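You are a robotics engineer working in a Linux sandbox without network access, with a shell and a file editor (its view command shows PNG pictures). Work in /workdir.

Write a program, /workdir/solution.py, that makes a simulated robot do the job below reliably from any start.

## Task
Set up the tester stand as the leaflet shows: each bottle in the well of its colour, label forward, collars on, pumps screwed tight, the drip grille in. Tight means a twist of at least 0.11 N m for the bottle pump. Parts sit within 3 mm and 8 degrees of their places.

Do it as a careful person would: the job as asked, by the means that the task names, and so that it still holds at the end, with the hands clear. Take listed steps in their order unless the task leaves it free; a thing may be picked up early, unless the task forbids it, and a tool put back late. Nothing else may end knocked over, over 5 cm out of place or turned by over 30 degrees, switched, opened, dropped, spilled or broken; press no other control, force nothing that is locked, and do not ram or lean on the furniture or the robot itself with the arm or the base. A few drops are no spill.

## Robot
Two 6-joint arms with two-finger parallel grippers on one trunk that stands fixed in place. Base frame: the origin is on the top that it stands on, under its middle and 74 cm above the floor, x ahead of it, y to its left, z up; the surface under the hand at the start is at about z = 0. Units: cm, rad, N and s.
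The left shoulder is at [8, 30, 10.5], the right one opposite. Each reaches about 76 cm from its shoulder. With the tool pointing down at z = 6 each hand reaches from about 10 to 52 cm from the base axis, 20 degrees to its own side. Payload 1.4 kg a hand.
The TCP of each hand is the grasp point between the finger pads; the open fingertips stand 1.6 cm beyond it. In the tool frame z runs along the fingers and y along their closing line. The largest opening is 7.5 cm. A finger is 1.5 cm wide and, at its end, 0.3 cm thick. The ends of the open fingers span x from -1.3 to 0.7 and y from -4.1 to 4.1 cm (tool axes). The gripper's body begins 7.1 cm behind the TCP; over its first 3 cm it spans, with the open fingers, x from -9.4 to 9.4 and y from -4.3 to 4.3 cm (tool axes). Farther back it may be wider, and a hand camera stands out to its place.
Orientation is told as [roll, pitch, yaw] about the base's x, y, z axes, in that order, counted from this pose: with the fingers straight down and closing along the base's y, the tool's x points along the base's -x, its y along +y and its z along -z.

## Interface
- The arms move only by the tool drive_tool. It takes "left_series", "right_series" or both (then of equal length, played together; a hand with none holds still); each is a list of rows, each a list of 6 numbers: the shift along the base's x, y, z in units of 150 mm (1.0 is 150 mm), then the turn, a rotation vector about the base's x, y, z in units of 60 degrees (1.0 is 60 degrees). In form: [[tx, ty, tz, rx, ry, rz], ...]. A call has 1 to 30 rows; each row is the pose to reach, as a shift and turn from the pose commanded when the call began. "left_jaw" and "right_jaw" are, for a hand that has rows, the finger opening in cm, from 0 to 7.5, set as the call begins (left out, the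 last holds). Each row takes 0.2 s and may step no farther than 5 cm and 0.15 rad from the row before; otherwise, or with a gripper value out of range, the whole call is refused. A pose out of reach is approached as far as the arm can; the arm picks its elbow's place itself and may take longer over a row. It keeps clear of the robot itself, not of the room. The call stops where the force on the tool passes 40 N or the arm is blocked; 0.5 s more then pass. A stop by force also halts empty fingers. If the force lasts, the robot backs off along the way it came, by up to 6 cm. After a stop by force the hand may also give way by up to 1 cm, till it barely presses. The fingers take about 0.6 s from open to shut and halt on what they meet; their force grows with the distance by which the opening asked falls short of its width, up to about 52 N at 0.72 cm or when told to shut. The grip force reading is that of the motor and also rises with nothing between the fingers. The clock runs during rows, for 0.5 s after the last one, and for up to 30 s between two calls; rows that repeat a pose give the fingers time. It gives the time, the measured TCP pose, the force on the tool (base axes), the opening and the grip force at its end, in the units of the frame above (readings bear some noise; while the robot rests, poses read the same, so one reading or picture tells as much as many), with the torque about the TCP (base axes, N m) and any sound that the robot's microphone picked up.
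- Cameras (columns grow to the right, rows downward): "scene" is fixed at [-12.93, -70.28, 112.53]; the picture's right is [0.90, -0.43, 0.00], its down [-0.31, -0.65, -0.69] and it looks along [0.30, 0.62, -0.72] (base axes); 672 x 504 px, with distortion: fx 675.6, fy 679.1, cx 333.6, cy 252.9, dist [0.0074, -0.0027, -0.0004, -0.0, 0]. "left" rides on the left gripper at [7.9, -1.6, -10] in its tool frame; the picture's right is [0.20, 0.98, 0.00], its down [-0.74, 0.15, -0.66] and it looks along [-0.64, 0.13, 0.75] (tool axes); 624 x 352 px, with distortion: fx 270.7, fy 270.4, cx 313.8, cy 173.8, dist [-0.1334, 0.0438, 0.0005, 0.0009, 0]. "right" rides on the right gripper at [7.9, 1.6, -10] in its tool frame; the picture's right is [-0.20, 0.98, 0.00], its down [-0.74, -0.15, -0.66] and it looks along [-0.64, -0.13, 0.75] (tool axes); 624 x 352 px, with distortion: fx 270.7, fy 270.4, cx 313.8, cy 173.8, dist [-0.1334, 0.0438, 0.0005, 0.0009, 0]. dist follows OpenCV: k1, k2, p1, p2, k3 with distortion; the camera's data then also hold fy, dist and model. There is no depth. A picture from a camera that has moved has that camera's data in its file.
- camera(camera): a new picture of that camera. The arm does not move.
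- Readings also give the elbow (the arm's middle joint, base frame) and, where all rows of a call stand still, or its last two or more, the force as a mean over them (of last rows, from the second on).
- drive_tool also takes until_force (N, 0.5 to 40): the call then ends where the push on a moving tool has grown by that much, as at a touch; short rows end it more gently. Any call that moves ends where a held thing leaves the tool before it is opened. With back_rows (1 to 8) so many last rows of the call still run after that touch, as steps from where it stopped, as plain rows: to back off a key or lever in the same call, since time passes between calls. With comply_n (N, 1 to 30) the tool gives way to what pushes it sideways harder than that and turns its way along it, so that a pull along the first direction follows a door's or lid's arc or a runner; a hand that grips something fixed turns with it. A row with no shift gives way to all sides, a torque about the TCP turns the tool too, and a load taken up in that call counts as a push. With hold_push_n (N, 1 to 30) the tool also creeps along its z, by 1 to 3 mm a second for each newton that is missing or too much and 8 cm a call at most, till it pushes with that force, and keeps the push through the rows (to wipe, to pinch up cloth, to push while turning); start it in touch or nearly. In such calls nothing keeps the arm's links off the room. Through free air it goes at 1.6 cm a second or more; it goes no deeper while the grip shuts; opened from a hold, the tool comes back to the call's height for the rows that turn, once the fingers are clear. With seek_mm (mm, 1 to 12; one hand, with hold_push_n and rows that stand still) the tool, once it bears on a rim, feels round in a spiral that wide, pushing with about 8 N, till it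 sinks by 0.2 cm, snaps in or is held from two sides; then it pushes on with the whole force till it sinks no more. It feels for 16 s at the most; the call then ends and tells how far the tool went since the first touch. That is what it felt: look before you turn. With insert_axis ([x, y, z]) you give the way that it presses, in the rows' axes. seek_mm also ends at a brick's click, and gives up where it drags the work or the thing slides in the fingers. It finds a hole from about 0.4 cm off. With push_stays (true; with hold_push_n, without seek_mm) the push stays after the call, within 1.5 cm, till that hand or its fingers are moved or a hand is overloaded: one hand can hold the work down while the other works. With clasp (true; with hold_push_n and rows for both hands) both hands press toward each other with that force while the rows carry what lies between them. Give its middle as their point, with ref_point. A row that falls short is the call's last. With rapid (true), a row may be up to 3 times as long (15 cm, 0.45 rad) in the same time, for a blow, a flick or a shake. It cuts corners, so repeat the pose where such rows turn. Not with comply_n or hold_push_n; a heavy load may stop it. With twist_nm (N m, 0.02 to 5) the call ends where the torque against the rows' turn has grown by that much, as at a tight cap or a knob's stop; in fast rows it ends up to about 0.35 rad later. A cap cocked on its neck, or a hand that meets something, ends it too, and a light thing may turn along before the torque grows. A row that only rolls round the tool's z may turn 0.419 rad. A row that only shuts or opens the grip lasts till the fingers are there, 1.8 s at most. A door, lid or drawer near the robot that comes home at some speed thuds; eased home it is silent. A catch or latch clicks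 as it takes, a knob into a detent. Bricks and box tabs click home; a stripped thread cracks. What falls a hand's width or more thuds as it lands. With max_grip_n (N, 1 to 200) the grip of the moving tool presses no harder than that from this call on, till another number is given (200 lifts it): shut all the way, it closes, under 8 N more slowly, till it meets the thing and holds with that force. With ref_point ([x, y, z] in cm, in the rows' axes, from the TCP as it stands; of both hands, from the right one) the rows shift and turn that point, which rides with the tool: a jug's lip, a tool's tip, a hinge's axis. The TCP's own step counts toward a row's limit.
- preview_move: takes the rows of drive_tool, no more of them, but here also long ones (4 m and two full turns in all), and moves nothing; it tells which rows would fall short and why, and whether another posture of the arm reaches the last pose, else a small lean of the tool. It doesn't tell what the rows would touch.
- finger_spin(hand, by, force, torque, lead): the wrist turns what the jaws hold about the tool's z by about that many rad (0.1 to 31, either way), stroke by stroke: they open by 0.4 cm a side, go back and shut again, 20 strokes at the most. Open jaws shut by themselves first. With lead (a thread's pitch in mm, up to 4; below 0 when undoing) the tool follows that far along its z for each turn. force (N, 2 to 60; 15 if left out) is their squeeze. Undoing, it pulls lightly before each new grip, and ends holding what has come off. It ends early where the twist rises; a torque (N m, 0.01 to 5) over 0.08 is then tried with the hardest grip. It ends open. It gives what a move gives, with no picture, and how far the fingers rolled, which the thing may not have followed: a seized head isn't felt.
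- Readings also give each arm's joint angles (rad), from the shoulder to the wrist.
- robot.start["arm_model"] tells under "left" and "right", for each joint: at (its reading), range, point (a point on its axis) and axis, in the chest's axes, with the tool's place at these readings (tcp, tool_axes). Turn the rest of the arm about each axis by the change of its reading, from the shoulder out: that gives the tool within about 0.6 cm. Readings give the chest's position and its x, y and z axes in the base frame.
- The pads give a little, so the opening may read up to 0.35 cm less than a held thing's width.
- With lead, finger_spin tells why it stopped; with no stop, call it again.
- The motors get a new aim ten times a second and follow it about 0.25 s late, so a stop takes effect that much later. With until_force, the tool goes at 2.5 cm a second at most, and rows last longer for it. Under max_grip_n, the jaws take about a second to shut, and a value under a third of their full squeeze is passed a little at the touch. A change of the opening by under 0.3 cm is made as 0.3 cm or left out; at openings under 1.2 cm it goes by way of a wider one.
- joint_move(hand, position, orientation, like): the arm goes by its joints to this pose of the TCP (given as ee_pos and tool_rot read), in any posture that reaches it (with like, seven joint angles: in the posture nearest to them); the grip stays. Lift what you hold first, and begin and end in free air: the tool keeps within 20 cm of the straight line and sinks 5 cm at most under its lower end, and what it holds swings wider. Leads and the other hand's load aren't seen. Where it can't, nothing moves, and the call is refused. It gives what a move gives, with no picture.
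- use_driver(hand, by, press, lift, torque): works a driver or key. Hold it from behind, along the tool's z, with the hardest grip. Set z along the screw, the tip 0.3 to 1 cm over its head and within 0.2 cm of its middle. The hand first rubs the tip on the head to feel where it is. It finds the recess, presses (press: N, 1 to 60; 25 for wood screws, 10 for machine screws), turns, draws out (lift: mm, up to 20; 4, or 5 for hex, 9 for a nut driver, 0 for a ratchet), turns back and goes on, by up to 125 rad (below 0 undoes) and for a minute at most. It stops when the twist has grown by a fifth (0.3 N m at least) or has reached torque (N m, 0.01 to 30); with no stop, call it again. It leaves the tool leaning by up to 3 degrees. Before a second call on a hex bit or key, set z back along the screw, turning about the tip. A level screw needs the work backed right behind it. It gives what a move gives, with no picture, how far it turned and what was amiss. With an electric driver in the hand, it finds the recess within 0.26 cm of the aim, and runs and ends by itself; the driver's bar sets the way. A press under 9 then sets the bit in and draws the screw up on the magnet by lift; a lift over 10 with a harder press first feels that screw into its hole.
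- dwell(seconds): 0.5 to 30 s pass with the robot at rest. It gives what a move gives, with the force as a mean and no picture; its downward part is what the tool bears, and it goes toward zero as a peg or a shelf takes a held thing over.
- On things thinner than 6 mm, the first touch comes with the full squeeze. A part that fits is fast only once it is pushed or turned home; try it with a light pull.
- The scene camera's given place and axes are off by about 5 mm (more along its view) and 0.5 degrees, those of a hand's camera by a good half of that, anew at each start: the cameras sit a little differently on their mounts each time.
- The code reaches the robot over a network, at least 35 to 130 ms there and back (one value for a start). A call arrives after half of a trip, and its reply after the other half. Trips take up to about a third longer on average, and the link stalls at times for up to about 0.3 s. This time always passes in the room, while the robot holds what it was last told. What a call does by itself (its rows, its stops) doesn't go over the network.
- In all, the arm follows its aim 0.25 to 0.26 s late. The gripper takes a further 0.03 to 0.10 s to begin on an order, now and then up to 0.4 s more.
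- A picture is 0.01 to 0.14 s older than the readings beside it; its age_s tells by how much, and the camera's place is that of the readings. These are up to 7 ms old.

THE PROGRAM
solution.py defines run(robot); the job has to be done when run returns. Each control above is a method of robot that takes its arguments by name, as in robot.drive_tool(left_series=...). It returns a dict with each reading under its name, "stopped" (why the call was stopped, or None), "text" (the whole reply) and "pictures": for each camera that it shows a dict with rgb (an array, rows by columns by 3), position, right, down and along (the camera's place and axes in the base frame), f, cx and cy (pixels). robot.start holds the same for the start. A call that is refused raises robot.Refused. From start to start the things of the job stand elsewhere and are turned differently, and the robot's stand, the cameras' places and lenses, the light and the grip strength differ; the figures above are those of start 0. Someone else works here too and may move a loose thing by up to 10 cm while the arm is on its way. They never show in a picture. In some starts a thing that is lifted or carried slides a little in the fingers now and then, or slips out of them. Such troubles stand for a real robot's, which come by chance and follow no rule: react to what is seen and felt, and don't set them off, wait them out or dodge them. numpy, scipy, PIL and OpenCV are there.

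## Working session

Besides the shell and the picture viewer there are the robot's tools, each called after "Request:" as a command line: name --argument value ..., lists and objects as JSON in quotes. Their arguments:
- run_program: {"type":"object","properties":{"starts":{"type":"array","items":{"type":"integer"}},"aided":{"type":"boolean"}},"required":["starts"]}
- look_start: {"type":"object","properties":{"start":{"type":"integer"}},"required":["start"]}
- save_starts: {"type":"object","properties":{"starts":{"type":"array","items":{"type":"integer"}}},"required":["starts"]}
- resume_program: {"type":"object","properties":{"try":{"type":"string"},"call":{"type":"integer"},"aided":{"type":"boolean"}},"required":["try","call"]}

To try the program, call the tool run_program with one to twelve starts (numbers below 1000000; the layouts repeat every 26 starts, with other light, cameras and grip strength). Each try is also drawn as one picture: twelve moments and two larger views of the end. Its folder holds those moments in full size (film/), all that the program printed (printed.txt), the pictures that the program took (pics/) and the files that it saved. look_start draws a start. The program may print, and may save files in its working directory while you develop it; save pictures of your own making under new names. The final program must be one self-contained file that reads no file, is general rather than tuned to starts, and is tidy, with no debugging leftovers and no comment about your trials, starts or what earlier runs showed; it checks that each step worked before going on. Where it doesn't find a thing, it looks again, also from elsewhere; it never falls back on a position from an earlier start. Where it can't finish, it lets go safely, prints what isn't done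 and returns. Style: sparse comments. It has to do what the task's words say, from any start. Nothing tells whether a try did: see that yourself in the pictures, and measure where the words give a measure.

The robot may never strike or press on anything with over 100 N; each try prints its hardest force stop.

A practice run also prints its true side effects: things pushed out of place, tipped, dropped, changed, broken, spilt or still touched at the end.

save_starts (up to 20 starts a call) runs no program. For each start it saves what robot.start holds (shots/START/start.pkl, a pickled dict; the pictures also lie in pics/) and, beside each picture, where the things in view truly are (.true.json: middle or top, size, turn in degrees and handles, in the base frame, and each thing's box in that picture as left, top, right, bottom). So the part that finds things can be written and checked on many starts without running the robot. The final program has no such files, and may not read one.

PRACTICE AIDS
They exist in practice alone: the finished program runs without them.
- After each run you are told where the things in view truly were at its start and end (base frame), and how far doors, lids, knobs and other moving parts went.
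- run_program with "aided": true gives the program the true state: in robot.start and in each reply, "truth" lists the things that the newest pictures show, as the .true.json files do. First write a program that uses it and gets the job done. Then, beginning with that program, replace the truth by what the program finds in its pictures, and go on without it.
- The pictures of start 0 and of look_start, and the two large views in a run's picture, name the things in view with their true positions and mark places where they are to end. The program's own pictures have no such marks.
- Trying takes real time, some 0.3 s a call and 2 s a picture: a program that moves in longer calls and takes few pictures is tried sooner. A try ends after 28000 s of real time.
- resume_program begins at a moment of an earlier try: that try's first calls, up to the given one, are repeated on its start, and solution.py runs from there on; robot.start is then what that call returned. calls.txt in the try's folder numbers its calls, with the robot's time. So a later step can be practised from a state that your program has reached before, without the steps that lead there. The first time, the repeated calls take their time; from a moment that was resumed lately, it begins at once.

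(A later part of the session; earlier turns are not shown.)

View /workdir/runs/052_start2056/film.png

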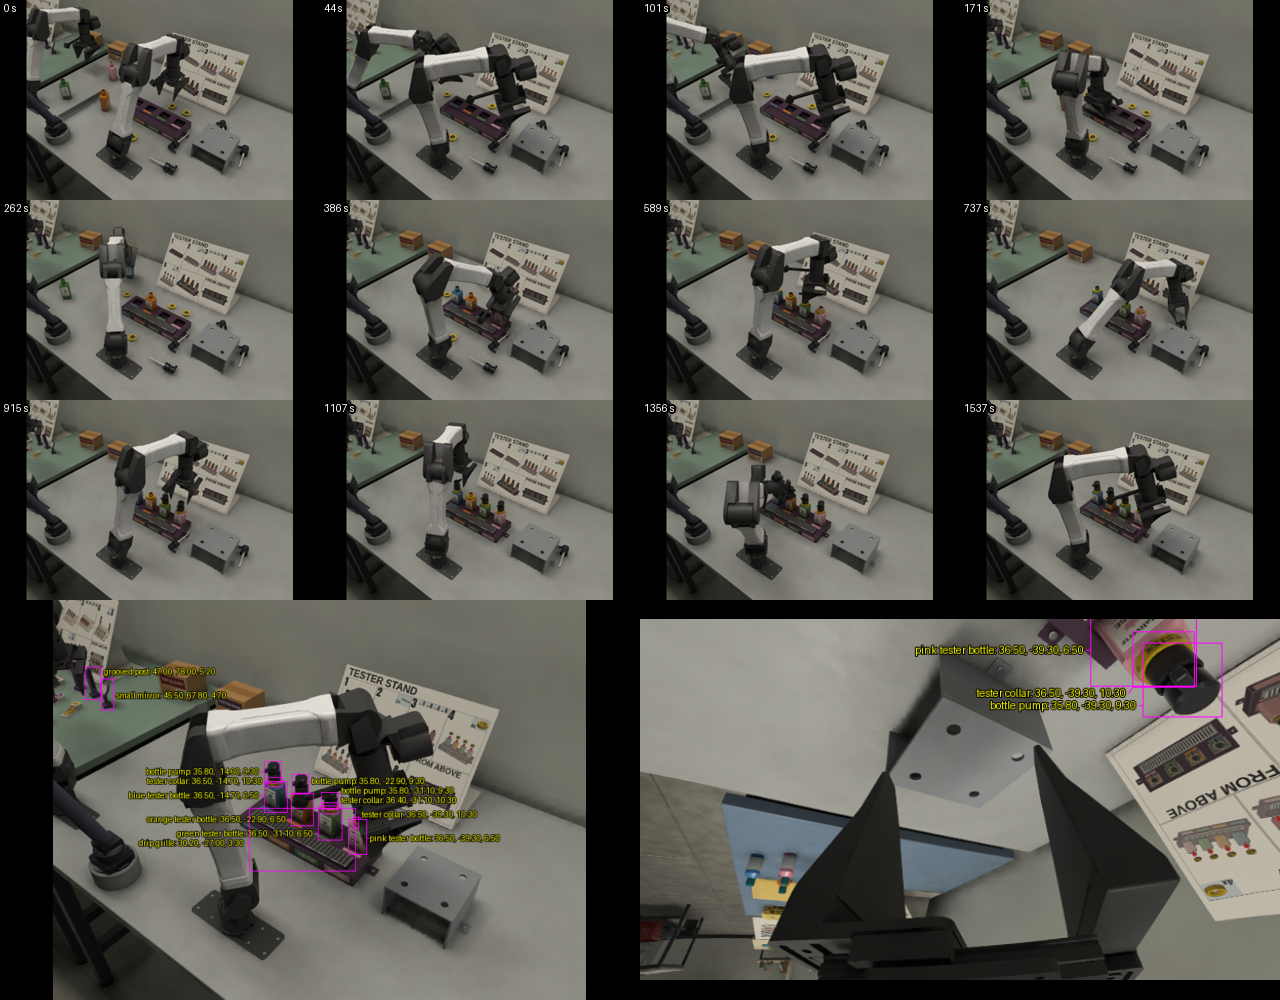

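Request:
run_program --starts '[2060,2061,2036,2037,2038,2039,2040,2041,2042,2043,2044,2045]'

```text
start 2060: the program ran to its end; ended at 1342 s after 872 calls; force stops 0; side effects: none; picture: runs/053_start2060/film.png
truly, at the start (base frame, cm): blue tester bottle middle [64.7, 15.7, 5.7], turned -126.0 degrees; tester collar middle [24.4, 40.0, 0.5], turned 91.0 degrees; orange tester bottle middle [62.8, 43.2, 5.7], turned 72.0 degrees; tester collar middle [15.3, 24.4, 0.5], turned -2.0 degrees; green tester bottle middle [66.9, 36.3, 5.7], turned 6.0 degrees; tester collar middle [38.2, -1.2, 0.5], turned 159.0 degrees; pink tester bottle middle [30.9, 33.6, 5.7], turned -124.0 degrees; drip grille middle [53.3, 50.3, 0.7], turned -155.0 degrees; bottle pump middle [41.6, 3.8, 1.5], turned 105.0 degrees; bottle pump middle [53.9, 7.5, 1.6], turned -29.0 degrees; bottle pump middle [28.6, 14.6, 1.5], turned -81.0 degrees; bottle pump middle [13.4, 12.1, 1.5], turned 103.0 degrees; leaflet middle [55.9, -12.8, 13.3], turned -127.0 degrees
truly, at the end (base frame, cm): blue tester bottle middle [50.8, 20.4, 6.5], turned -137.0 degrees; tester collar middle [39.2, 8.7, 10.3], turned 75.0 degrees; orange tester bottle middle [45.0, 14.6, 6.5], turned -137.0 degrees; tester collar middle [45.0, 14.6, 10.3], turned -138.0 degrees; green tester bottle middle [39.2, 8.8, 6.5], turned -137.0 degrees; tester collar middle [50.8, 20.4, 10.3], turned -53.0 degrees; pink tester bottle middle [33.4, 3.0, 6.5], turned -137.0 degrees; tester collar middle [33.4, 3.0, 10.3], turned -10.0 degrees; drip grille middle [37.7, 16.1, 3.3], turned -135.0 degrees; bottle pump middle [38.7, 9.3, 9.3], turned -136.0 degrees; bottle pump middle [32.9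, 3.5, 9.3], turned -136.0 degrees; bottle pump middle [44.5, 15.1, 9.3], turned -144.0 degrees; bottle pump middle [50.3, 20.9, 9.3], turned -135.0 degrees; gift tray middle [-30.8, -54.1, 1.8], turned -135.0 degrees
the left hand doesn't get to the green bottle
the left arm can't reach so far
The tester stand is set up.

start 2061: the program ran to its end; ended at 1540 s after 981 calls; force stops 0; side effects: none; picture: runs/053_start2061/film.png
truly, at the start (base frame, cm): blue tester bottle middle [69.5, 35.6, 5.7], turned -48.0 degrees; tester collar middle [58.7, 30.9, 0.5], turned -105.0 degrees; orange tester bottle middle [33.0, 19.9, 5.7], turned 104.0 degrees; tester collar middle [14.0, 17.6, 0.5], turned -125.0 degrees; green tester bottle middle [61.9, 18.3, 5.7], turned -58.0 degrees; tester collar middle [56.2, 9.1, 0.5], turned -34.0 degrees; pink tester bottle middle [66.7, 28.1, 5.7], turned -168.0 degrees; drip grille middle [43.2, 43.7, 0.7], turned 74.0 degrees; bottle pump middle [35.9, -9.3, 1.5], turned -29.0 degrees; bottle pump middle [26.4, 11.9, 1.5], turned -79.0 degrees; bottle pump middle [24.5, 4.0, 1.5], turned -7.0 degrees; bottle pump middle [33.4, -4.1, 1.2], turned -51.0 degrees; leaflet middle [57.5, -11.1, 13.3], turned -135.0 degrees
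truly, at the end (base frame, cm): blue tester bottle middle [50.8, 20.4, 6.5], turned -137.0 degrees; tester collar middle [45.0, 14.6, 10.3], turned -79.0 degrees; orange tester bottle middle [45.0, 14.6, 6.5], turned -137.0 degrees; tester collar middle [39.2, 8.8, 10.3], turned 36.0 degrees; green tester bottle middle [39.2, 8.8, 6.5], turned -137.0 degrees; tester collar middle [33.4, 3.0, 10.3], turned -100.0 degrees; pink tester bottle middle [33.4, 3.0, 6.5], turned -137.0 degrees; tester collar middle [50.8, 20.5, 10.3], turned 179.0 degrees; drip grille middle [37.6, 16.0, 3.3], turned 45.0 degrees; bottle pump middle [38.7, 9.3, 9.3], turned -137.0 degrees; bottle pump middle [50.3, 20.9, 9.3], turned -137.0 degrees; bottle pump middle [44.5, 15.1, 9.3], turned -141.0 degrees; bottle pump middle [32.9, 3.5, 9.3], turned -139.0 degrees; gift tray middle [-30.8, -54.1, 1.8], turned -135.0 degrees
the left hand doesn't get to the blue bottle
the orange bottle is not seen where it was
no collar can be taken
the fingers closed to 0.0 cm on the collar
the pump is not seen where it was
The tester stand is set up.

start 2036: the program ran to its end; ended at 1590 s after 970 calls; force stops 0; side effects: none; picture: runs/053_start2036/film.png
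truly, at the start (base frame, cm): blue tester bottle middle [57.7, 30.9, 5.7], turned -41.0 degrees; tester collar middle [25.1, 0.7, 0.5], turned 82.0 degrees; orange tester bottle middle [20.0, 26.4, 5.7], turned -81.0 degrees; tester collar middle [22.0, -28.8, 0.5], turned -166.0 degrees; green tester bottle middle [46.9, 6.0, 5.7], turned -121.0 degrees; tester collar middle [12.2, 6.2, 0.5], turned -158.0 degrees; pink tester bottle middle [18.2, 19.1, 5.7], turned -147.0 degrees; tester collar middle [12.1, -4.5, 0.5], turned 46.0 degrees; drip grille middle [35.3, 32.2, 0.7], turned -76.0 degrees; bottle pump middle [15.3, -14.6, 1.5], turned 111.0 degrees; bottle pump middle [27.4, -23.4, 1.5], turned -14.0 degrees; bottle pump middle [43.3, -39.3, 1.5], turned -122.0 degrees; bottle pump middle [31.6, -27.9, 1.5], turned 100.0 degrees; sealed cotton pads carton middle [68.0, 47.0, 4.5], turned -89.0 degrees; leaflet middle [63.0, -3.1, 13.3], turned -84.0 degrees
truly, at the end (base frame, cm): blue tester bottle middle [36.5, 5.3, 6.5], turned -92.0 degrees; orange tester bottle middle [36.5, -2.9, 6.5], turned -92.0 degrees; tester collar middle [36.5, -2.9, 10.3], turned -63.0 degrees; green tester bottle middle [36.5, -11.1, 6.5], turned -92.0 degrees; tester collar middle [36.4, -19.3, 10.3], turned 51.0 degrees; pink tester bottle middle [36.5, -19.3, 6.5], turned -92.0 degrees; tester collar middle [36.5, -11.1, 10.3], turned -18.0 degrees; drip grille middle [30.3, -7.0, 3.3], turned -90.0 degrees; bottle pump middle [35.8, -3.0, 9.3], turned -84.0 degrees; bottle pump middle [35.8, -11.1, 9.3], turned -94.0 degrees; bottle pump middle [35.8, -19.2, 9.3], turned -94.0 degrees
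no pump can be taken
The tester stand is set up.

start 2037: the program ran to its end; ended at 1479 s after 906 calls; force stops 0; side effects: none; picture: runs/053_start2037/film.png
truly, at the start (base frame, cm): blue tester bottle middle [33.7, 31.7, 5.7], turned -121.0 degrees; tester collar middle [48.5, -11.7, 0.5], turned -79.0 degrees; orange tester bottle middle [46.2, 11.2, 5.7], turned -59.0 degrees; tester collar middle [45.2, -1.2, 0.5], turned -32.0 degrees; green tester bottle middle [32.2, 11.3, 5.7], turned 102.0 degrees; tester collar middle [38.4, -35.5, 0.5], turned 78.0 degrees; pink tester bottle middle [42.1, -9.4, 5.7], turned -98.0 degrees; tester collar middle [18.3, -35.8, 0.5], turned -6.0 degrees; drip grille middle [18.3, 10.6, 0.7], turned 68.0 degrees; bottle pump middle [21.3, -24.1, 1.5], turned 149.0 degrees; bottle pump middle [47.2, -47.3, 1.5], turned -63.0 degrees; bottle pump middle [32.0, -39.2, 1.9], turned -63.0 degrees; leaflet middle [63.7, -26.1, 13.3], turned -90.0 degrees; sealed cotton pads carton middle [68.0, 37.0, 4.5], turned -89.0 degrees
truly, at the end (base frame, cm): blue tester bottle middle [36.5, -4.7, 6.5], turned -92.0 degrees; tester collar middle [36.6, -4.7, 10.3], turned -82.0 degrees; orange tester bottle middle [36.5, -12.9, 6.5], turned -92.0 degrees; tester collar middle [36.6, -21.1, 10.3], turned -61.0 degrees; green tester bottle middle [36.5, -21.1, 6.5], turned -92.0 degrees; tester collar middle [36.5, -29.3, 10.3], turned 178.0 degrees; pink tester bottle middle [36.5, -29.3, 6.5], turned -92.0 degrees; tester collar middle [36.6, -12.9, 10.3], turned 12.0 degrees; drip grille middle [30.2, -17.0, 3.3], turned 90.0 degrees; bottle pump middle [35.8, -21.1, 9.3], turned -91.0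 degrees; bottle pump middle [35.8, -29.3, 9.3], turned -90.0 degrees; bottle pump middle [35.8, -12.9, 9.3], turned -88.0 degrees; bottle pump middle [35.8, -4.8, 9.3], turned -86.0 degrees
no collar can be taken
the pump is not seen where it was
The tester stand is set up.

start 2038: the program ran to its end; ended at 1955 s after 1190 calls; force stops 0; side effects: none; picture: runs/053_start2038/film.png
truly, at the start (base frame, cm): blue tester bottle middle [50.1, 31.3, 5.7], turned -146.0 degrees; tester collar middle [30.4, 47.3, 0.5], turned -12.0 degrees; orange tester bottle middle [50.9, 52.4, 5.7], turned 79.0 degrees; tester collar middle [13.7, 10.7, 0.5], turned 0.0 degrees; green tester bottle middle [30.2, 34.5, 5.7], turned -65.0 degrees; tester collar middle [43.6, -5.9, 0.5], turned -47.0 degrees; pink tester bottle middle [43.0, 0.9, 5.7], turned 81.0 degrees; tester collar middle [41.1, -12.3, 0.5], turned -89.0 degrees; drip grille middle [17.6, 39.2, 0.7], turned 79.0 degrees; bottle pump middle [15.8, -20.4, 1.5], turned -10.0 degrees; bottle pump middle [36.2, -21.5, 1.5], turned -14.0 degrees; bottle pump middle [22.3, -7.6, 1.6], turned 13.0 degrees; bottle pump middle [31.3, -12.5, 1.5], turned 73.0 degrees; leaflet middle [59.1, -5.5, 13.3], turned -94.0 degrees; sealed cotton pads carton middle [63.0, 62.0, 4.5], turned -89.0 degrees
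truly, at the end (base frame, cm): blue tester bottle middle [31.5, 20.3, 6.5], turned -92.0 degrees; tester collar middle [31.6, 3.9, 10.3], turned -48.0 degrees; orange tester bottle middle [31.5, 12.1, 6.5], turned -92.0 degrees; tester collar middle [31.5, 12.0, 10.3], turned -32.0 degrees; green tester bottle middle [31.5, 3.9, 6.5], turned -92.0 degrees; tester collar middle [31.5, 20.2, 10.3], turned -49.0 degrees; pink tester bottle middle [31.5, -4.3, 6.5], turned -92.0 degrees; tester collar middle [31.5, -4.2, 10.3], turned -15.0 degrees; drip grille middle [25.2, 8.0, 3.3], turned -90.0 degrees; bottle pump middle [30.8, -4.3, 9.3], turned -91.0 degrees; bottle pump middle [30.8, 20.3, 9.3], turned -89.0 degrees; bottle pump middle [30.8, 12.1, 9.3], turned -93.0 degrees; bottle pump middle [30.8, 3.9, 9.3], turned -89.0 degrees; detangler middle [12.5, -85.5, 4.0], turned -80.0 degrees; sealed cotton pads carton middle [63.0, 62.0, 4.5], turned -89.0 degrees
the pink bottle has slid in the fingers
the pump doesn't go in
no pump can be taken
the left arm was stopped in row 1 (left hand): the held thing left the tool; the commanded pose is now the measured one
the left hand doesn't get to the pump
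there is no place for the pump as it is held
there is no place for the pump as it is held
there is no place for the pump as it is held
there is no place for the pump as it is held
there is no place for the pump as it is held
there is no place for the pump as it is held
The tester stand is set up.

start 2039: the program ran to its end; ended at 1710 s after 994 calls; force stops 0; side effects: none; picture: runs/053_start2039/film.png
truly, at the start (base frame, cm): blue tester bottle middle [43.8, 2.5, 5.7], turned 125.0 degrees; orange tester bottle middle [43.5, 29.5, 5.7], turned -80.0 degrees; tester collar middle [37.4, 6.1, 0.5], turned 79.0 degrees; green tester bottle middle [50.7, 34.4, 5.7], turned 2.0 degrees; tester collar middle [20.4, -27.2, 0.5], turned -145.0 degrees; pink tester bottle middle [34.9, 18.7, 5.7], turned 80.0 degrees; tester collar middle [43.5, -7.2, 0.5], turned 141.0 degrees; drip grille middle [21.8, 34.6, 0.7], turned 94.0 degrees; bottle pump middle [31.3, -25.3, 1.5], turned 94.0 degrees; bottle pump middle [44.1, -8.6, 4.0], turned -169.0 degrees; bottle pump middle [14.4, -8.1, 1.5], turned 46.0 degrees; bottle pump middle [42.6, -27.6, 1.5], turned -44.0 degrees; sealed cotton pads carton middle [63.0, 47.0, 4.5], turned -89.0 degrees; leaflet middle [59.6, -6.1, 13.3], turned -88.0 degrees
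truly, at the end (base frame, cm): blue tester bottle middle [31.5, 5.3, 6.5], turned -92.0 degrees; tester collar middle [31.5, -11.0, 10.3], turned 22.0 degrees; orange tester bottle middle [31.5, -2.9, 6.5], turned -92.0 degrees; tester collar middle [31.5, 5.2, 10.3], turned 16.0 degrees; green tester bottle middle [31.5, -11.1, 6.5], turned -92.0 degrees; tester collar middle [31.5, -2.9, 10.3], turned -2.0 degrees; pink tester bottle middle [31.5, -19.3, 6.5], turned -92.0 degrees; tester collar middle [31.6, -19.4, 10.3], turned -162.0 degrees; drip grille middle [25.3, -7.0, 3.3], turned -90.0 degrees; bottle pump middle [30.8, -11.0, 9.3], turned -94.0 degrees; bottle pump middle [30.8, -19.3, 9.3], turned -90.0 degrees; bottle pump middle [30.8, 5.3, 9.3], turned -93.0 degrees; bottle pump middle [30.8, -2.9, 9.3], turned -92.0 degrees; sealed cotton pads carton middle [63.0, 47.0, 4.5], turned -89.0 degrees
the collar is not seen where it was
no collar can be taken
no collar can be taken
no pump can be taken
the pump is not seen where it was
no pump can be taken
the pump is not seen where it was
the fingers closed to 0.0 cm on the pump
the pump has slid in the fingers
The tester stand is set up.

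start 2040: the program ran to its end; ended at 1472 s after 906 calls; force stops 0; side effects: none; picture: runs/053_start2040/film.png
truly, at the start (base frame, cm): blue tester bottle middle [26.3, 9.1, 5.7], turned 9.0 degrees; tester collar middle [46.7, -5.6, 0.5], turned -132.0 degrees; orange tester bottle middle [34.1, 16.1, 5.7], turned -2.0 degrees; tester collar middle [15.5, 8.5, 0.5], turned 62.0 degrees; green tester bottle middle [43.9, 13.7, 5.7], turned -153.0 degrees; tester collar middle [12.8, -52.6, 0.5], turned -56.0 degrees; pink tester bottle middle [14.5, 0.1, 5.7], turned 177.0 degrees; drip grille middle [28.8, 36.7, 0.7], turned 64.0 degrees; bottle pump middle [46.9, -28.5, 1.5], turned 163.0 degrees; bottle pump middle [37.5, -32.5, 1.9], turned 101.0 degrees; bottle pump middle [23.0, -27.1, 1.5], turned 153.0 degrees; bottle pump middle [44.6, -36.3, 1.6], turned -138.0 degrees; leaflet middle [65.9, -22.5, 13.3], turned -89.0 degrees; sealed cotton pads carton middle [68.0, 42.0, 4.5], turned -89.0 degrees
truly, at the end (base frame, cm): blue tester bottle middle [36.5, 0.3, 6.5], turned -92.0 degrees; tester collar middle [36.5, -7.9, 10.3], turned -133.0 degrees; orange tester bottle middle [36.5, -7.9, 6.5], turned -92.0 degrees; tester collar middle [36.6, -16.1, 10.3], turned -43.0 degrees; green tester bottle middle [36.5, -16.1, 6.5], turned -92.0 degrees; tester collar middle [36.5, -24.3, 10.3], turned 62.0 degrees; pink tester bottle middle [36.5, -24.3, 6.5], turned -92.0 degrees; tester collar middle [36.5, 0.4, 10.3], turned -150.0 degrees; drip grille middle [30.3, -12.0, 3.3], turned -90.0 degrees; bottle pump middle [35.8, 0.3, 9.3], turned -92.0 degrees; bottle pump middle [35.8, -24.3, 9.3], turned -90.0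 degrees; bottle pump middle [35.8, -7.8, 9.3], turned -95.0 degrees
the grille is not seen where it was
no collar can be taken
no collar can be taken
the left hand doesn't get to the collar
no collar can be taken
the pump has slid in the fingers
the pump has slid in the fingers
no pump can be taken
the pump has slid in the fingers
The tester stand is set up.

start 2041: the program ran to its end; ended at 1828 s after 1142 calls; force stops 0; side effects: none; picture: runs/053_start2041/film.png
truly, at the start (base frame, cm): blue tester bottle middle [15.1, 18.5, 5.7], turned -103.0 degrees; tester collar middle [12.4, 8.6, 0.5], turned 168.0 degrees; orange tester bottle middle [27.2, -5.0, 5.7], turned 94.0 degrees; tester collar middle [41.2, 7.1, 0.5], turned -138.0 degrees; green tester bottle middle [20.9, -0.3, 5.7], turned 174.0 degrees; tester collar middle [46.4, -5.1, 0.5], turned -24.0 degrees; pink tester bottle middle [34.8, 17.0, 5.7], turned -167.0 degrees; tester collar middle [32.4, -34.7, 0.5], turned 123.0 degrees; drip grille middle [15.3, -23.6, 0.7], turned 133.0 degrees; bottle pump middle [37.7, -39.4, 1.5], turned 65.0 degrees; bottle pump middle [54.4, 1.1, 2.2], turned -139.0 degrees; bottle pump middle [46.9, -30.7, 1.5], turned 25.0 degrees; sealed cotton pads carton middle [29.0, 46.0, 4.5], turned -44.0 degrees; leaflet middle [64.0, 5.3, 13.3], turned -49.0 degrees
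truly, at the end (base frame, cm): blue tester bottle middle [36.2, -5.8, 6.5], turned -47.0 degrees; tester collar middle [36.2, -5.8, 10.3], turned 135.0 degrees; orange tester bottle middle [42.0, -11.6, 6.5], turned -47.0 degrees; tester collar middle [47.8, -17.4, 10.3], turned -172.0 degrees; green tester bottle middle [47.8, -17.4, 6.5], turned -47.0 degrees; tester collar middle [53.6, -23.3, 10.3], turned -11.0 degrees; pink tester bottle middle [53.6, -23.2, 6.5], turned -47.0 degrees; tester collar middle [42.0, -11.6, 10.3], turned -178.0 degrees; drip grille middle [40.4, -18.9, 3.3], turned -45.0 degrees; bottle pump middle [35.7, -6.3, 9.3], turned -48.0 degrees; bottle pump middle [47.3, -17.9, 9.3], turned -45.0 degrees; bottle pump middle [41.5, -12.1, 9.3], turned -43.0 degrees; bottle pump middle [53.1, -23.7, 9.3], turned -49.0 degrees; sealed cotton pads carton middle [29.0, 46.0, 4.5], turned -44.0 degrees
the grille is not in its seat
the pump is not seen where it was
the pump is not seen where it was
the fingers closed to 0.0 cm on the pump
The tester stand is set up.

start 2042: the program ran to its end; ended at 1519 s after 1001 calls; force stops 0; side effects: none; picture: runs/053_start2042/film.png
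truly, at the start (base frame, cm): blue tester bottle middle [51.3, 20.4, 5.7], turned -118.0 degrees; tester collar middle [5.0, -8.5, 0.5], turned -143.0 degrees; orange tester bottle middle [47.9, -4.7, 5.7], turned 147.0 degrees; tester collar middle [41.0, 8.6, 0.5], turned -11.0 degrees; green tester bottle middle [47.5, -17.2, 5.7], turned 94.0 degrees; tester collar middle [21.5, -6.1, 0.5], turned -19.0 degrees; pink tester bottle middle [27.1, 14.2, 5.7], turned 23.0 degrees; tester collar middle [25.4, -59.6, 0.5], turned -170.0 degrees; drip grille middle [26.0, 23.1, 0.7], turned -2.0 degrees; bottle pump middle [18.6, -21.1, 1.5], turned 129.0 degrees; bottle pump middle [26.2, -25.9, 1.5], turned -28.0 degrees; bottle pump middle [48.0, -38.5, 1.5], turned -82.0 degrees; bottle pump middle [16.3, -45.1, 1.5], turned 87.0 degrees; leaflet middle [62.8, -14.7, 13.3], turned -92.0 degrees; sealed cotton pads carton middle [68.0, 37.0, 4.5], turned -89.0 degrees
truly, at the end (base frame, cm): blue tester bottle middle [36.5, -4.7, 6.5], turned -92.0 degrees; tester collar middle [36.6, -21.1, 10.3], turned 123.0 degrees; orange tester bottle middle [36.5, -12.9, 6.5], turned -92.0 degrees; tester collar middle [36.6, -4.7, 10.3], turned -28.0 degrees; green tester bottle middle [36.5, -21.1, 6.5], turned -92.0 degrees; tester collar middle [36.5, -29.3, 10.3], turned -21.0 degrees; pink tester bottle middle [36.5, -29.3, 6.5], turned -92.0 degrees; tester collar middle [36.6, -12.8, 10.3], turned -116.0 degrees; drip grille middle [30.2, -17.1, 3.3], turned -90.0 degrees; bottle pump middle [35.8, -4.6, 9.3], turned -93.0 degrees; bottle pump middle [35.8, -21.1, 9.3], turned -93.0 degrees; bottle pump middle [35.8, -29.3, 9.3], turned -89.0 degrees; bottle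 pump middle [35.8, -12.8, 9.3], turned -94.0 degrees
the pink bottle is not seen where it was
the orange bottle has slid in the fingers
the pink bottle has slid in the fingers
no pump can be taken
the pump lies otherwise than it seemed
The tester stand is set up.

start 2043: the program ran to its end; ended at 1428 s after 904 calls; force stops 0; side effects: none; picture: runs/053_start2043/film.png
truly, at the start (base frame, cm): blue tester bottle middle [55.1, 0.2, 5.7], turned -8.0 degrees; tester collar middle [28.3, 3.0, 0.5], turned 94.0 degrees; orange tester bottle middle [36.2, 8.6, 5.7], turned -50.0 degrees; tester collar middle [45.6, -36.6, 0.5], turned -95.0 degrees; green tester bottle middle [44.7, 21.1, 5.7], turned 137.0 degrees; tester collar middle [47.2, -16.7, 0.5], turned -84.0 degrees; pink tester bottle middle [13.0, 4.5, 5.7], turned -72.0 degrees; tester collar middle [10.2, -3.3, 0.5], turned 156.0 degrees; drip grille middle [20.5, 12.9, 0.7], turned -84.0 degrees; bottle pump middle [20.4, -44.8, 1.5], turned -11.0 degrees; bottle pump middle [17.3, -27.4, 1.5], turned -28.0 degrees; bottle pump middle [13.1, -40.4, 1.5], turned 5.0 degrees; bottle pump middle [46.1, -23.8, 1.5], turned -32.0 degrees; leaflet middle [62.6, -26.8, 13.3], turned -86.0 degrees; sealed cotton pads carton middle [68.0, 37.0, 4.5], turned -89.0 degrees
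truly, at the end (base frame, cm): blue tester bottle middle [36.5, -4.7, 6.5], turned -92.0 degrees; tester collar middle [36.5, -29.4, 10.3], turned 17.0 degrees; orange tester bottle middle [36.5, -12.9, 6.5], turned -92.0 degrees; tester collar middle [36.5, -4.7, 10.3], turned -20.0 degrees; green tester bottle middle [36.5, -21.1, 6.5], turned -92.0 degrees; tester collar middle [36.5, -12.9, 10.3], turned -145.0 degrees; pink tester bottle middle [36.5, -29.3, 6.5], turned -92.0 degrees; tester collar middle [36.5, -21.1, 10.3], turned 80.0 degrees; drip grille middle [30.2, -17.0, 3.3], turned -90.0 degrees; bottle pump middle [35.8, -12.9, 9.3], turned -92.0 degrees; bottle pump middle [35.8, -29.3, 9.3], turned -88.0 degrees; bottle pump middle [35.8, -4.7, 9.3], turned -93.0 degrees; bottle pump middle [35.8, -21.1, 9.3], turned -91.0 degrees; small mirror middle [45.5, 77.8, 4.7], turned -110.0 degrees
the pump can't be taken as planned
The tester stand is set up.

start 2044: the program ran to its end; ended at 1841 s after 1208 calls; force stops 0; side effects: none; picture: runs/053_start2044/film.png
truly, at the start (base frame, cm): blue tester bottle middle [79.2, 40.0, 5.7], turned 15.0 degrees; tester collar middle [22.4, 30.5, 0.5], turned -27.0 degrees; orange tester bottle middle [79.0, 13.6, 5.7], turned -177.0 degrees; tester collar middle [31.8, 28.5, 0.5], turned 99.0 degrees; green tester bottle middle [70.9, 23.3, 5.7], turned 112.0 degrees; tester collar middle [57.2, 8.5, 0.5], turned -157.0 degrees; pink tester bottle middle [62.5, 32.7, 5.7], turned -3.0 degrees; tester collar middle [46.1, 6.1, 0.5], turned -154.0 degrees; drip grille middle [46.7, 52.6, 0.7], turned 43.0 degrees; bottle pump middle [31.4, 27.1, 1.5], turned 59.0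 degrees; bottle pump middle [55.4, 8.3, 1.9], turned -46.0 degrees; bottle pump middle [5.2, 11.3, 1.5], turned 92.0 degrees; bottle pump middle [29.0, -1.6, 1.5], turned 9.0 degrees; leaflet middle [53.0, -16.0, 13.3], turned -138.0 degrees
truly, at the end (base frame, cm): blue tester bottle middle [50.8, 20.3, 6.5], turned -137.0 degrees; tester collar middle [33.3, 3.0, 10.3], turned -118.0 degrees; orange tester bottle middle [45.0, 14.6, 6.5], turned -137.0 degrees; tester collar middle [39.1, 8.8, 10.3], turned -130.0 degrees; green tester bottle middle [39.2, 8.8, 6.5], turned -137.0 degrees; tester collar middle [50.7, 20.3, 10.3], turned 147.0 degrees; pink tester bottle middle [33.4, 3.0, 6.5], turned -137.0 degrees; tester collar middle [45.0, 14.6, 10.3], turned -174.0 degrees; drip grille middle [37.7, 16.2, 3.3], turned 45.0 degrees; bottle pump middle [44.5, 15.1, 9.3], turned -140.0 degrees; bottle pump middle [50.2, 20.8, 9.3], turned -133.0 degrees; bottle pump middle [32.9, 3.5, 9.3], turned -137.0 degrees; bottle pump middle [38.7, 9.3, 9.3], turned -136.0 degrees; gift tray middle [-30.8, -54.1, 1.8], turned -135.0 degrees
the pink bottle is not in its seat
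the left hand doesn't get to the green bottle
the left arm can't reach so far
no collar can be taken
the pump has slid in the fingers
the collar is not seen where it was
the left arm was stopped in row 1 (left hand): the held thing left the tool; the commanded pose is now the measured one
The tester stand is set up.

start 2045: the program ran to its end; ended at 1500 s after 942 calls; force stops 0; side effects: none; picture: runs/053_start2045/film.png
truly, at the start (base frame, cm): blue tester bottle middle [47.5, 3.2, 5.7], turned 152.0 degrees; tester collar middle [43.6, -26.8, 0.5], turned -59.0 degrees; orange tester bottle middle [36.9, -2.3, 5.7], turned -136.0 degrees; tester collar middle [46.1, -35.2, 0.5], turned 109.0 degrees; green tester bottle middle [31.3, 10.3, 5.7], turned 39.0 degrees; tester collar middle [46.5, -41.2, 0.5], turned 18.0 degrees; pink tester bottle middle [12.5, -13.7, 5.7], turned 4.0 degrees; tester collar middle [6.9, -62.6, 0.5], turned 143.0 degrees; drip grille middle [21.0, 4.9, 0.7], turned -87.0 degrees; bottle pump middle [20.6, -37.0, 1.5], turned 142.0 degrees; bottle pump middle [23.5, -46.3, 1.5], turned 162.0 degrees; bottle pump middle [39.9, -51.2, 1.5], turned -133.0 degrees; bottle pump middle [20.9, -62.4, 1.5], turned -43.0 degrees; leaflet middle [62.8, -25.8, 13.3], turned -90.0 degrees; sealed cotton pads carton middle [68.0, 27.0, 4.5], turned -89.0 degrees; sealed tint gloves carton middle [68.0, 55.0, 4.5], turned -82.0 degrees
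truly, at the end (base frame, cm): blue tester bottle middle [36.5, -14.7, 6.5], turned -92.0 degrees; tester collar middle [36.5, -23.0, 10.3], turned -164.0 degrees; orange tester bottle middle [36.5, -22.9, 6.5], turned -92.0 degrees; tester collar middle [36.4, -39.3, 10.3], turned 118.0 degrees; green tester bottle middle [36.5, -31.1, 6.5], turned -92.0 degrees; tester collar middle [36.6, -31.1, 10.3], turned 120.0 degrees; pink tester bottle middle [36.5, -39.3, 6.5], turned -92.0 degrees; tester collar middle [36.6, -14.7, 10.3], turned -70.0 degrees; drip grille middle [30.1, -27.0, 3.3], turned 90.0 degrees; bottle pump middle [35.8, -39.3, 9.3], turned -87.0 degrees; bottle pump middle [35.8, -22.9, 9.3], turned -92.0 degrees; bottle pump middle [35.8, -31.1, 9.3], turned -92.0 degrees; bottle pump middle [35.8, -14.6, 9.3], turned -93.0 degrees
the collar can't be taken as planned
no pump can be taken
The tester stand is set up.
```

```bash
cd /workdir/dev; cat sheet.py; for r in 053_start2036 053_start2040; do ls ../runs/$r/pics/*.png | tail -4; ls ../runs/$r/pics/*.png | wc -l; tail -8 ../runs/$r/calls.txt | cut -c1-160; done
```

```text
import sys,glob,cv2,numpy as np
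d,lo,hi=sys.argv[1],int(sys.argv[2]),int(sys.argv[3]); k=float(sys.argv[4]) if len(sys.argv)>4 else .6
F=[f for f in sorted(glob.glob(f'/workdir/runs/{d}/pics/*.png'),key=lambda f:int(f.split('/')[-1].split('_')[0])) if lo<=int(f.split('/')[-1].split('_')[0])<=hi and 'scene' not in f]
L=[]
for f in F:
    im=cv2.imread(f)[::-1,::-1]; im=cv2.resize(np.clip(im*1.25,0,255).astype(np.uint8),None,fx=k,fy=k,interpolation=cv2.INTER_AREA)
    cv2.putText(im,f.split('/')[-1][:-4],(3,14),0,.5,(0,255,255),1); L.append(im)
n=int(1900//L[0].shape[1])
while len(L)%n: L.append(0*L[0])
cv2.imwrite('/tmp/a.png',np.vstack([np.hstack(L[i:i+n]) for i in range(0,len(L),n)]))
../runs/053_start2036/pics/987_right.png
../runs/053_start2036/pics/992_right.png
../runs/053_start2036/pics/994_right.png
../runs/053_start2036/pics/999_right.png
294
963 1574.7 s drive_tool
964 1575.9 s drive_tool
965 1576.0 s camera
966 1577.7 s drive_tool
967 1583.2 s drive_tool
968 1583.3 s camera
969 1589.9 s drive_tool
970 1590.1 s camera
../runs/053_start2040/pics/954_right.png
../runs/053_start2040/pics/959_right.png
../runs/053_start2040/pics/962_right.png
../runs/053_start2040/pics/964_scene.png
275
899 1460.7 s drive_tool
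900 1461.9 s drive_tool
901 1462.0 s camera
902 1463.6 s drive_tool
903 1468.0 s drive_tool
904 1468.0 s camera
905 1471.8 s drive_tool
906 1471.9 s camera
```

View /workdir/runs/053_start2036/film.png

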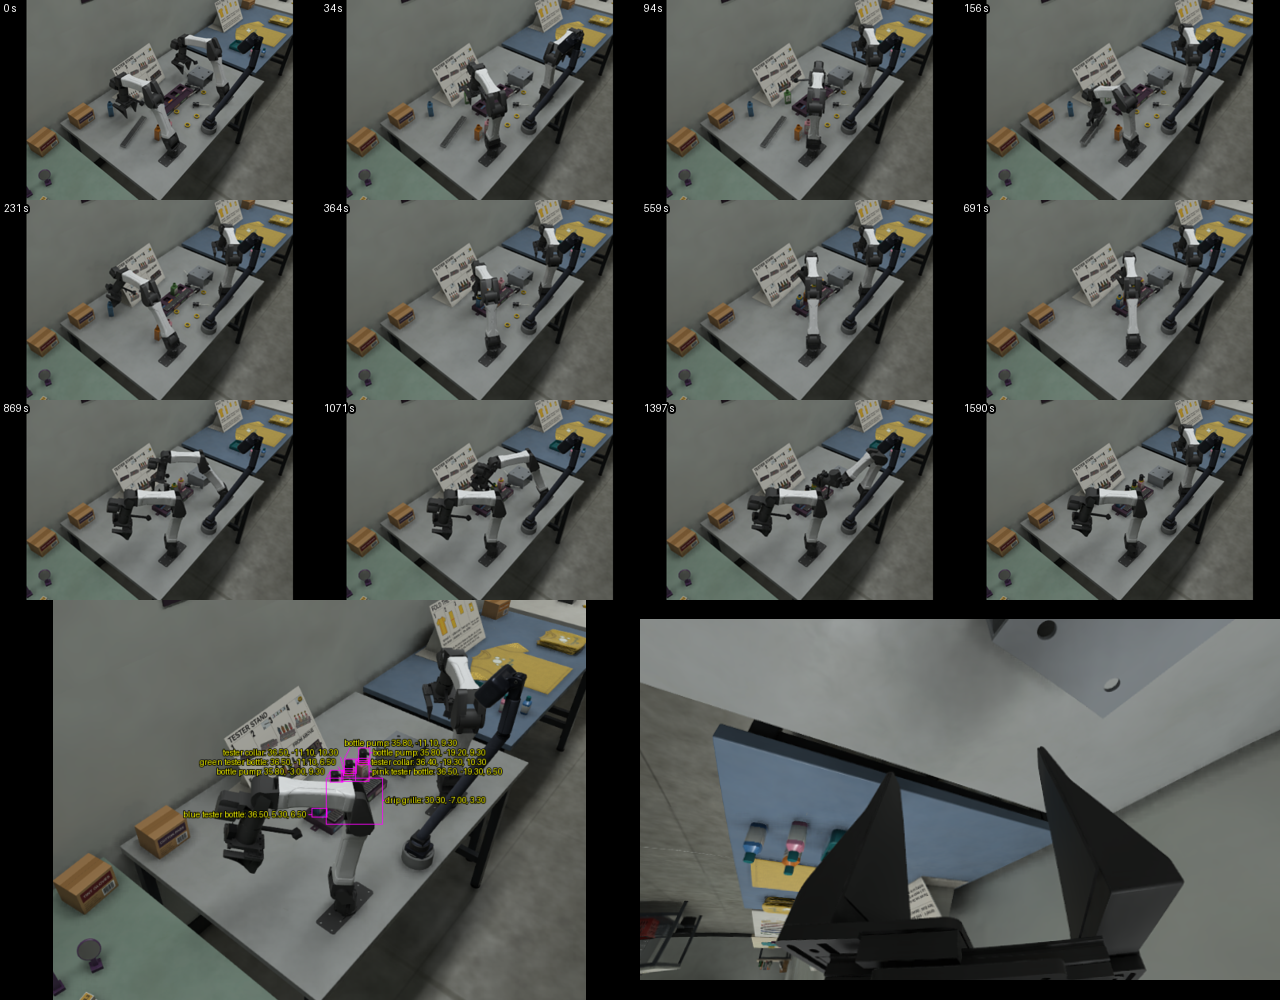

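View /workdir/runs/053_start2040/film.png

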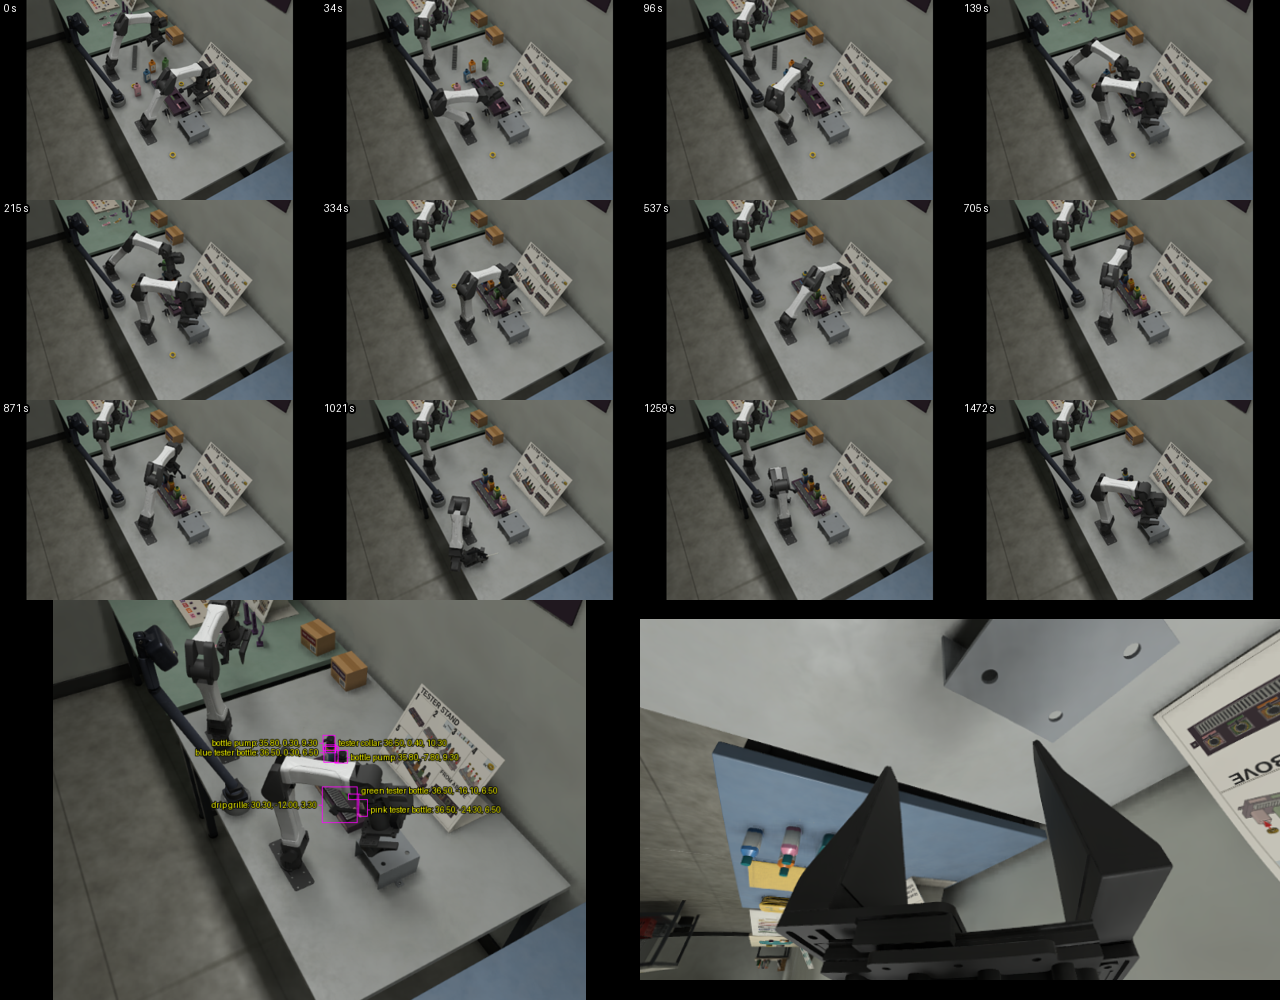

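```bash
cd /workdir/dev; python - <<'EOF'
import glob,cv2,numpy as np
rows=[]
for r in ('053_start2036','053_start2040'):
    F=sorted(glob.glob(f'/workdir/runs/{r}/pics/*.png'),key=lambda f:int(f.split('/')[-1].split('_')[0]))
    F=[f for f in F if 'scene' not in f]
    L=[]
    for f in (F[-3],F[-2],F[-1]):
        im=np.clip(cv2.imread(f)[::-1,::-1]*1.3,0,255).astype(np.uint8).copy(); cv2.putText(im,r[-4:]+' '+f.split('/')[-1][:-4],(3,14),0,.5,(0,255,255),1); L.append(im)
    rows.append(np.hstack(L))
cv2.imwrite('/tmp/a.png',np.vstack(rows))
EOF
```

```text
(no output)
```

View /tmp/a.png

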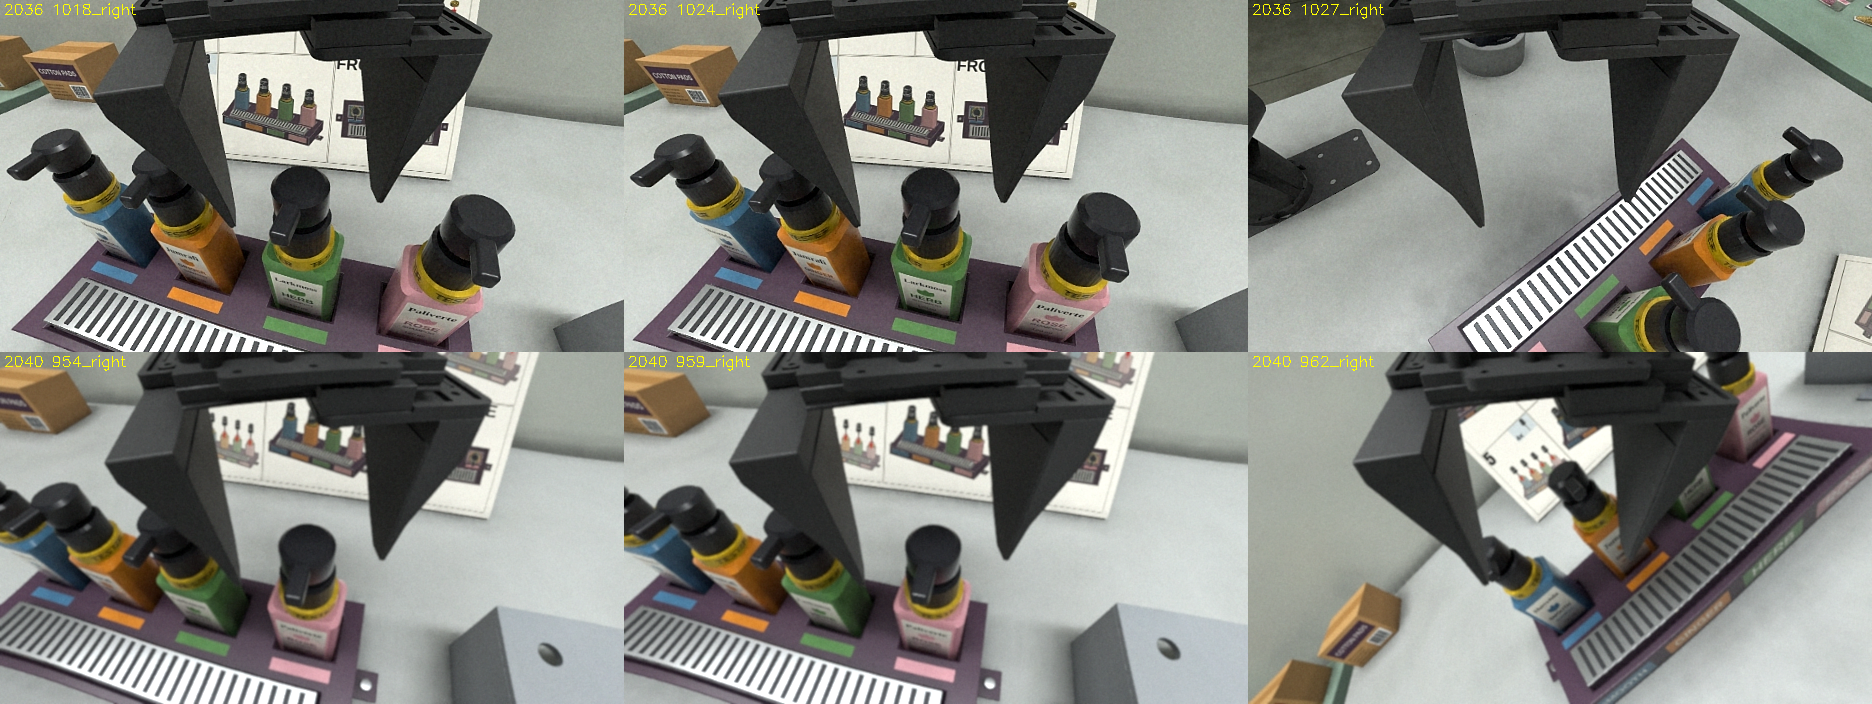

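```bash
cd /workdir/dev; cat ../runs/053_start2038/printed.txt | head -20; awk '{print $1,$2,$4}' ../runs/053_start2038/calls.txt | awk 'NR>1{d=$2-p; if(d>9) print $0, "dt",d} {p=$2}' | tail -30; sed -n 1,250p p8.py | grep -n "def \|stuck\|failures\|setbacks" | head -50
```

```text
the pink bottle has slid in the fingers
the pump doesn't go in
no pump can be taken
the left arm was stopped in row 1 (left hand): the held thing left the tool; the commanded pose is now the measured one
the left hand doesn't get to the pump
there is no place for the pump as it is held
there is no place for the pump as it is held
there is no place for the pump as it is held
there is no place for the pump as it is held
there is no place for the pump as it is held
there is no place for the pump as it is held
The tester stand is set up.
452 734.3 drive_tool dt 13.7
477 780.2 drive_tool dt 11.3
610 924.3 drive_tool dt 13.7
764 1181.8 drive_tool dt 34.1
785 1225.6 drive_tool dt 10.8
802 1256.1 drive_tool dt 11
921 1465.4 drive_tool dt 13
929 1492.0 drive_tool dt 15.4
949 1526.5 drive_tool dt 9.5
1052 1707.3 drive_tool dt 10.5
1064 1743.8 drive_tool dt 26.3
12:def outward(arm, thing):
16:def stations(thing, tools, rise):
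21:def reach(arm, thing, tools, rise):
32:def tightness(room, q, opening, leeway):
45:def chain_costs(costs, stops, taking, lying, holding):
56:    def holder(self, thing):
59:    def spots(self, thing, count):
64:        rests = np.r_[thing.rests(), [thing.laid_down()]] if holder and holder.setbacks > 5 else thing.rests()
77:        if holder and holder.setbacks > 2:
81:    def evolve(self, low, high, rate):
92:    def odd_grips(self, thing, arm, shaft):
98:        def own_gaps(tries):
104:        def rate(tries):
117:    def rake_for(self, thing, arm):
122:        def strokes(turn, lean, roll, way):
127:        def rate(tries):
144:    def catches(self, thing, grips):
152:    def first_move(self, thing, grips, seats, spots, spot_costs, aside):
205:    def level(self, thing):
209:    def way_out(self, thing):
223:    def brushed(self, move, margin):
231:    def plan(self, thing, seats, aside=False):
241:            if last and not move and not holder and thing.failures and thing.SHAFTS and not thing.remote:
249:            move = move._replace(cost=move.cost + 6 * covered + 2 * thing.failures)
```

```bash
cd /workdir; md5sum solution.py runs/052_start2048/solution.py runs/053_start2045/solution.py; for p in "has slid" "left the tool" "closed to 0.0" "not in its seat\|doesn't go in"; do echo "$p: $(cat runs/05[23]_*/printed.txt | grep -c "$p") times in $(grep -l "$p" runs/05[23]_*/printed.txt | wc -l) tries"; done
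```

```text
1fbba6ad3512cc3a0f130bef40a9af22  solution.py
1fbba6ad3512cc3a0f130bef40a9af22  runs/052_start2048/solution.py
1fbba6ad3512cc3a0f130bef40a9af22  runs/053_start2045/solution.py
has slid: 15 times in 9 tries
left the tool: 4 times in 3 tries
closed to 0.0: 3 times in 3 tries
not in its seat\|doesn't go in: 3 times in 3 tries
```

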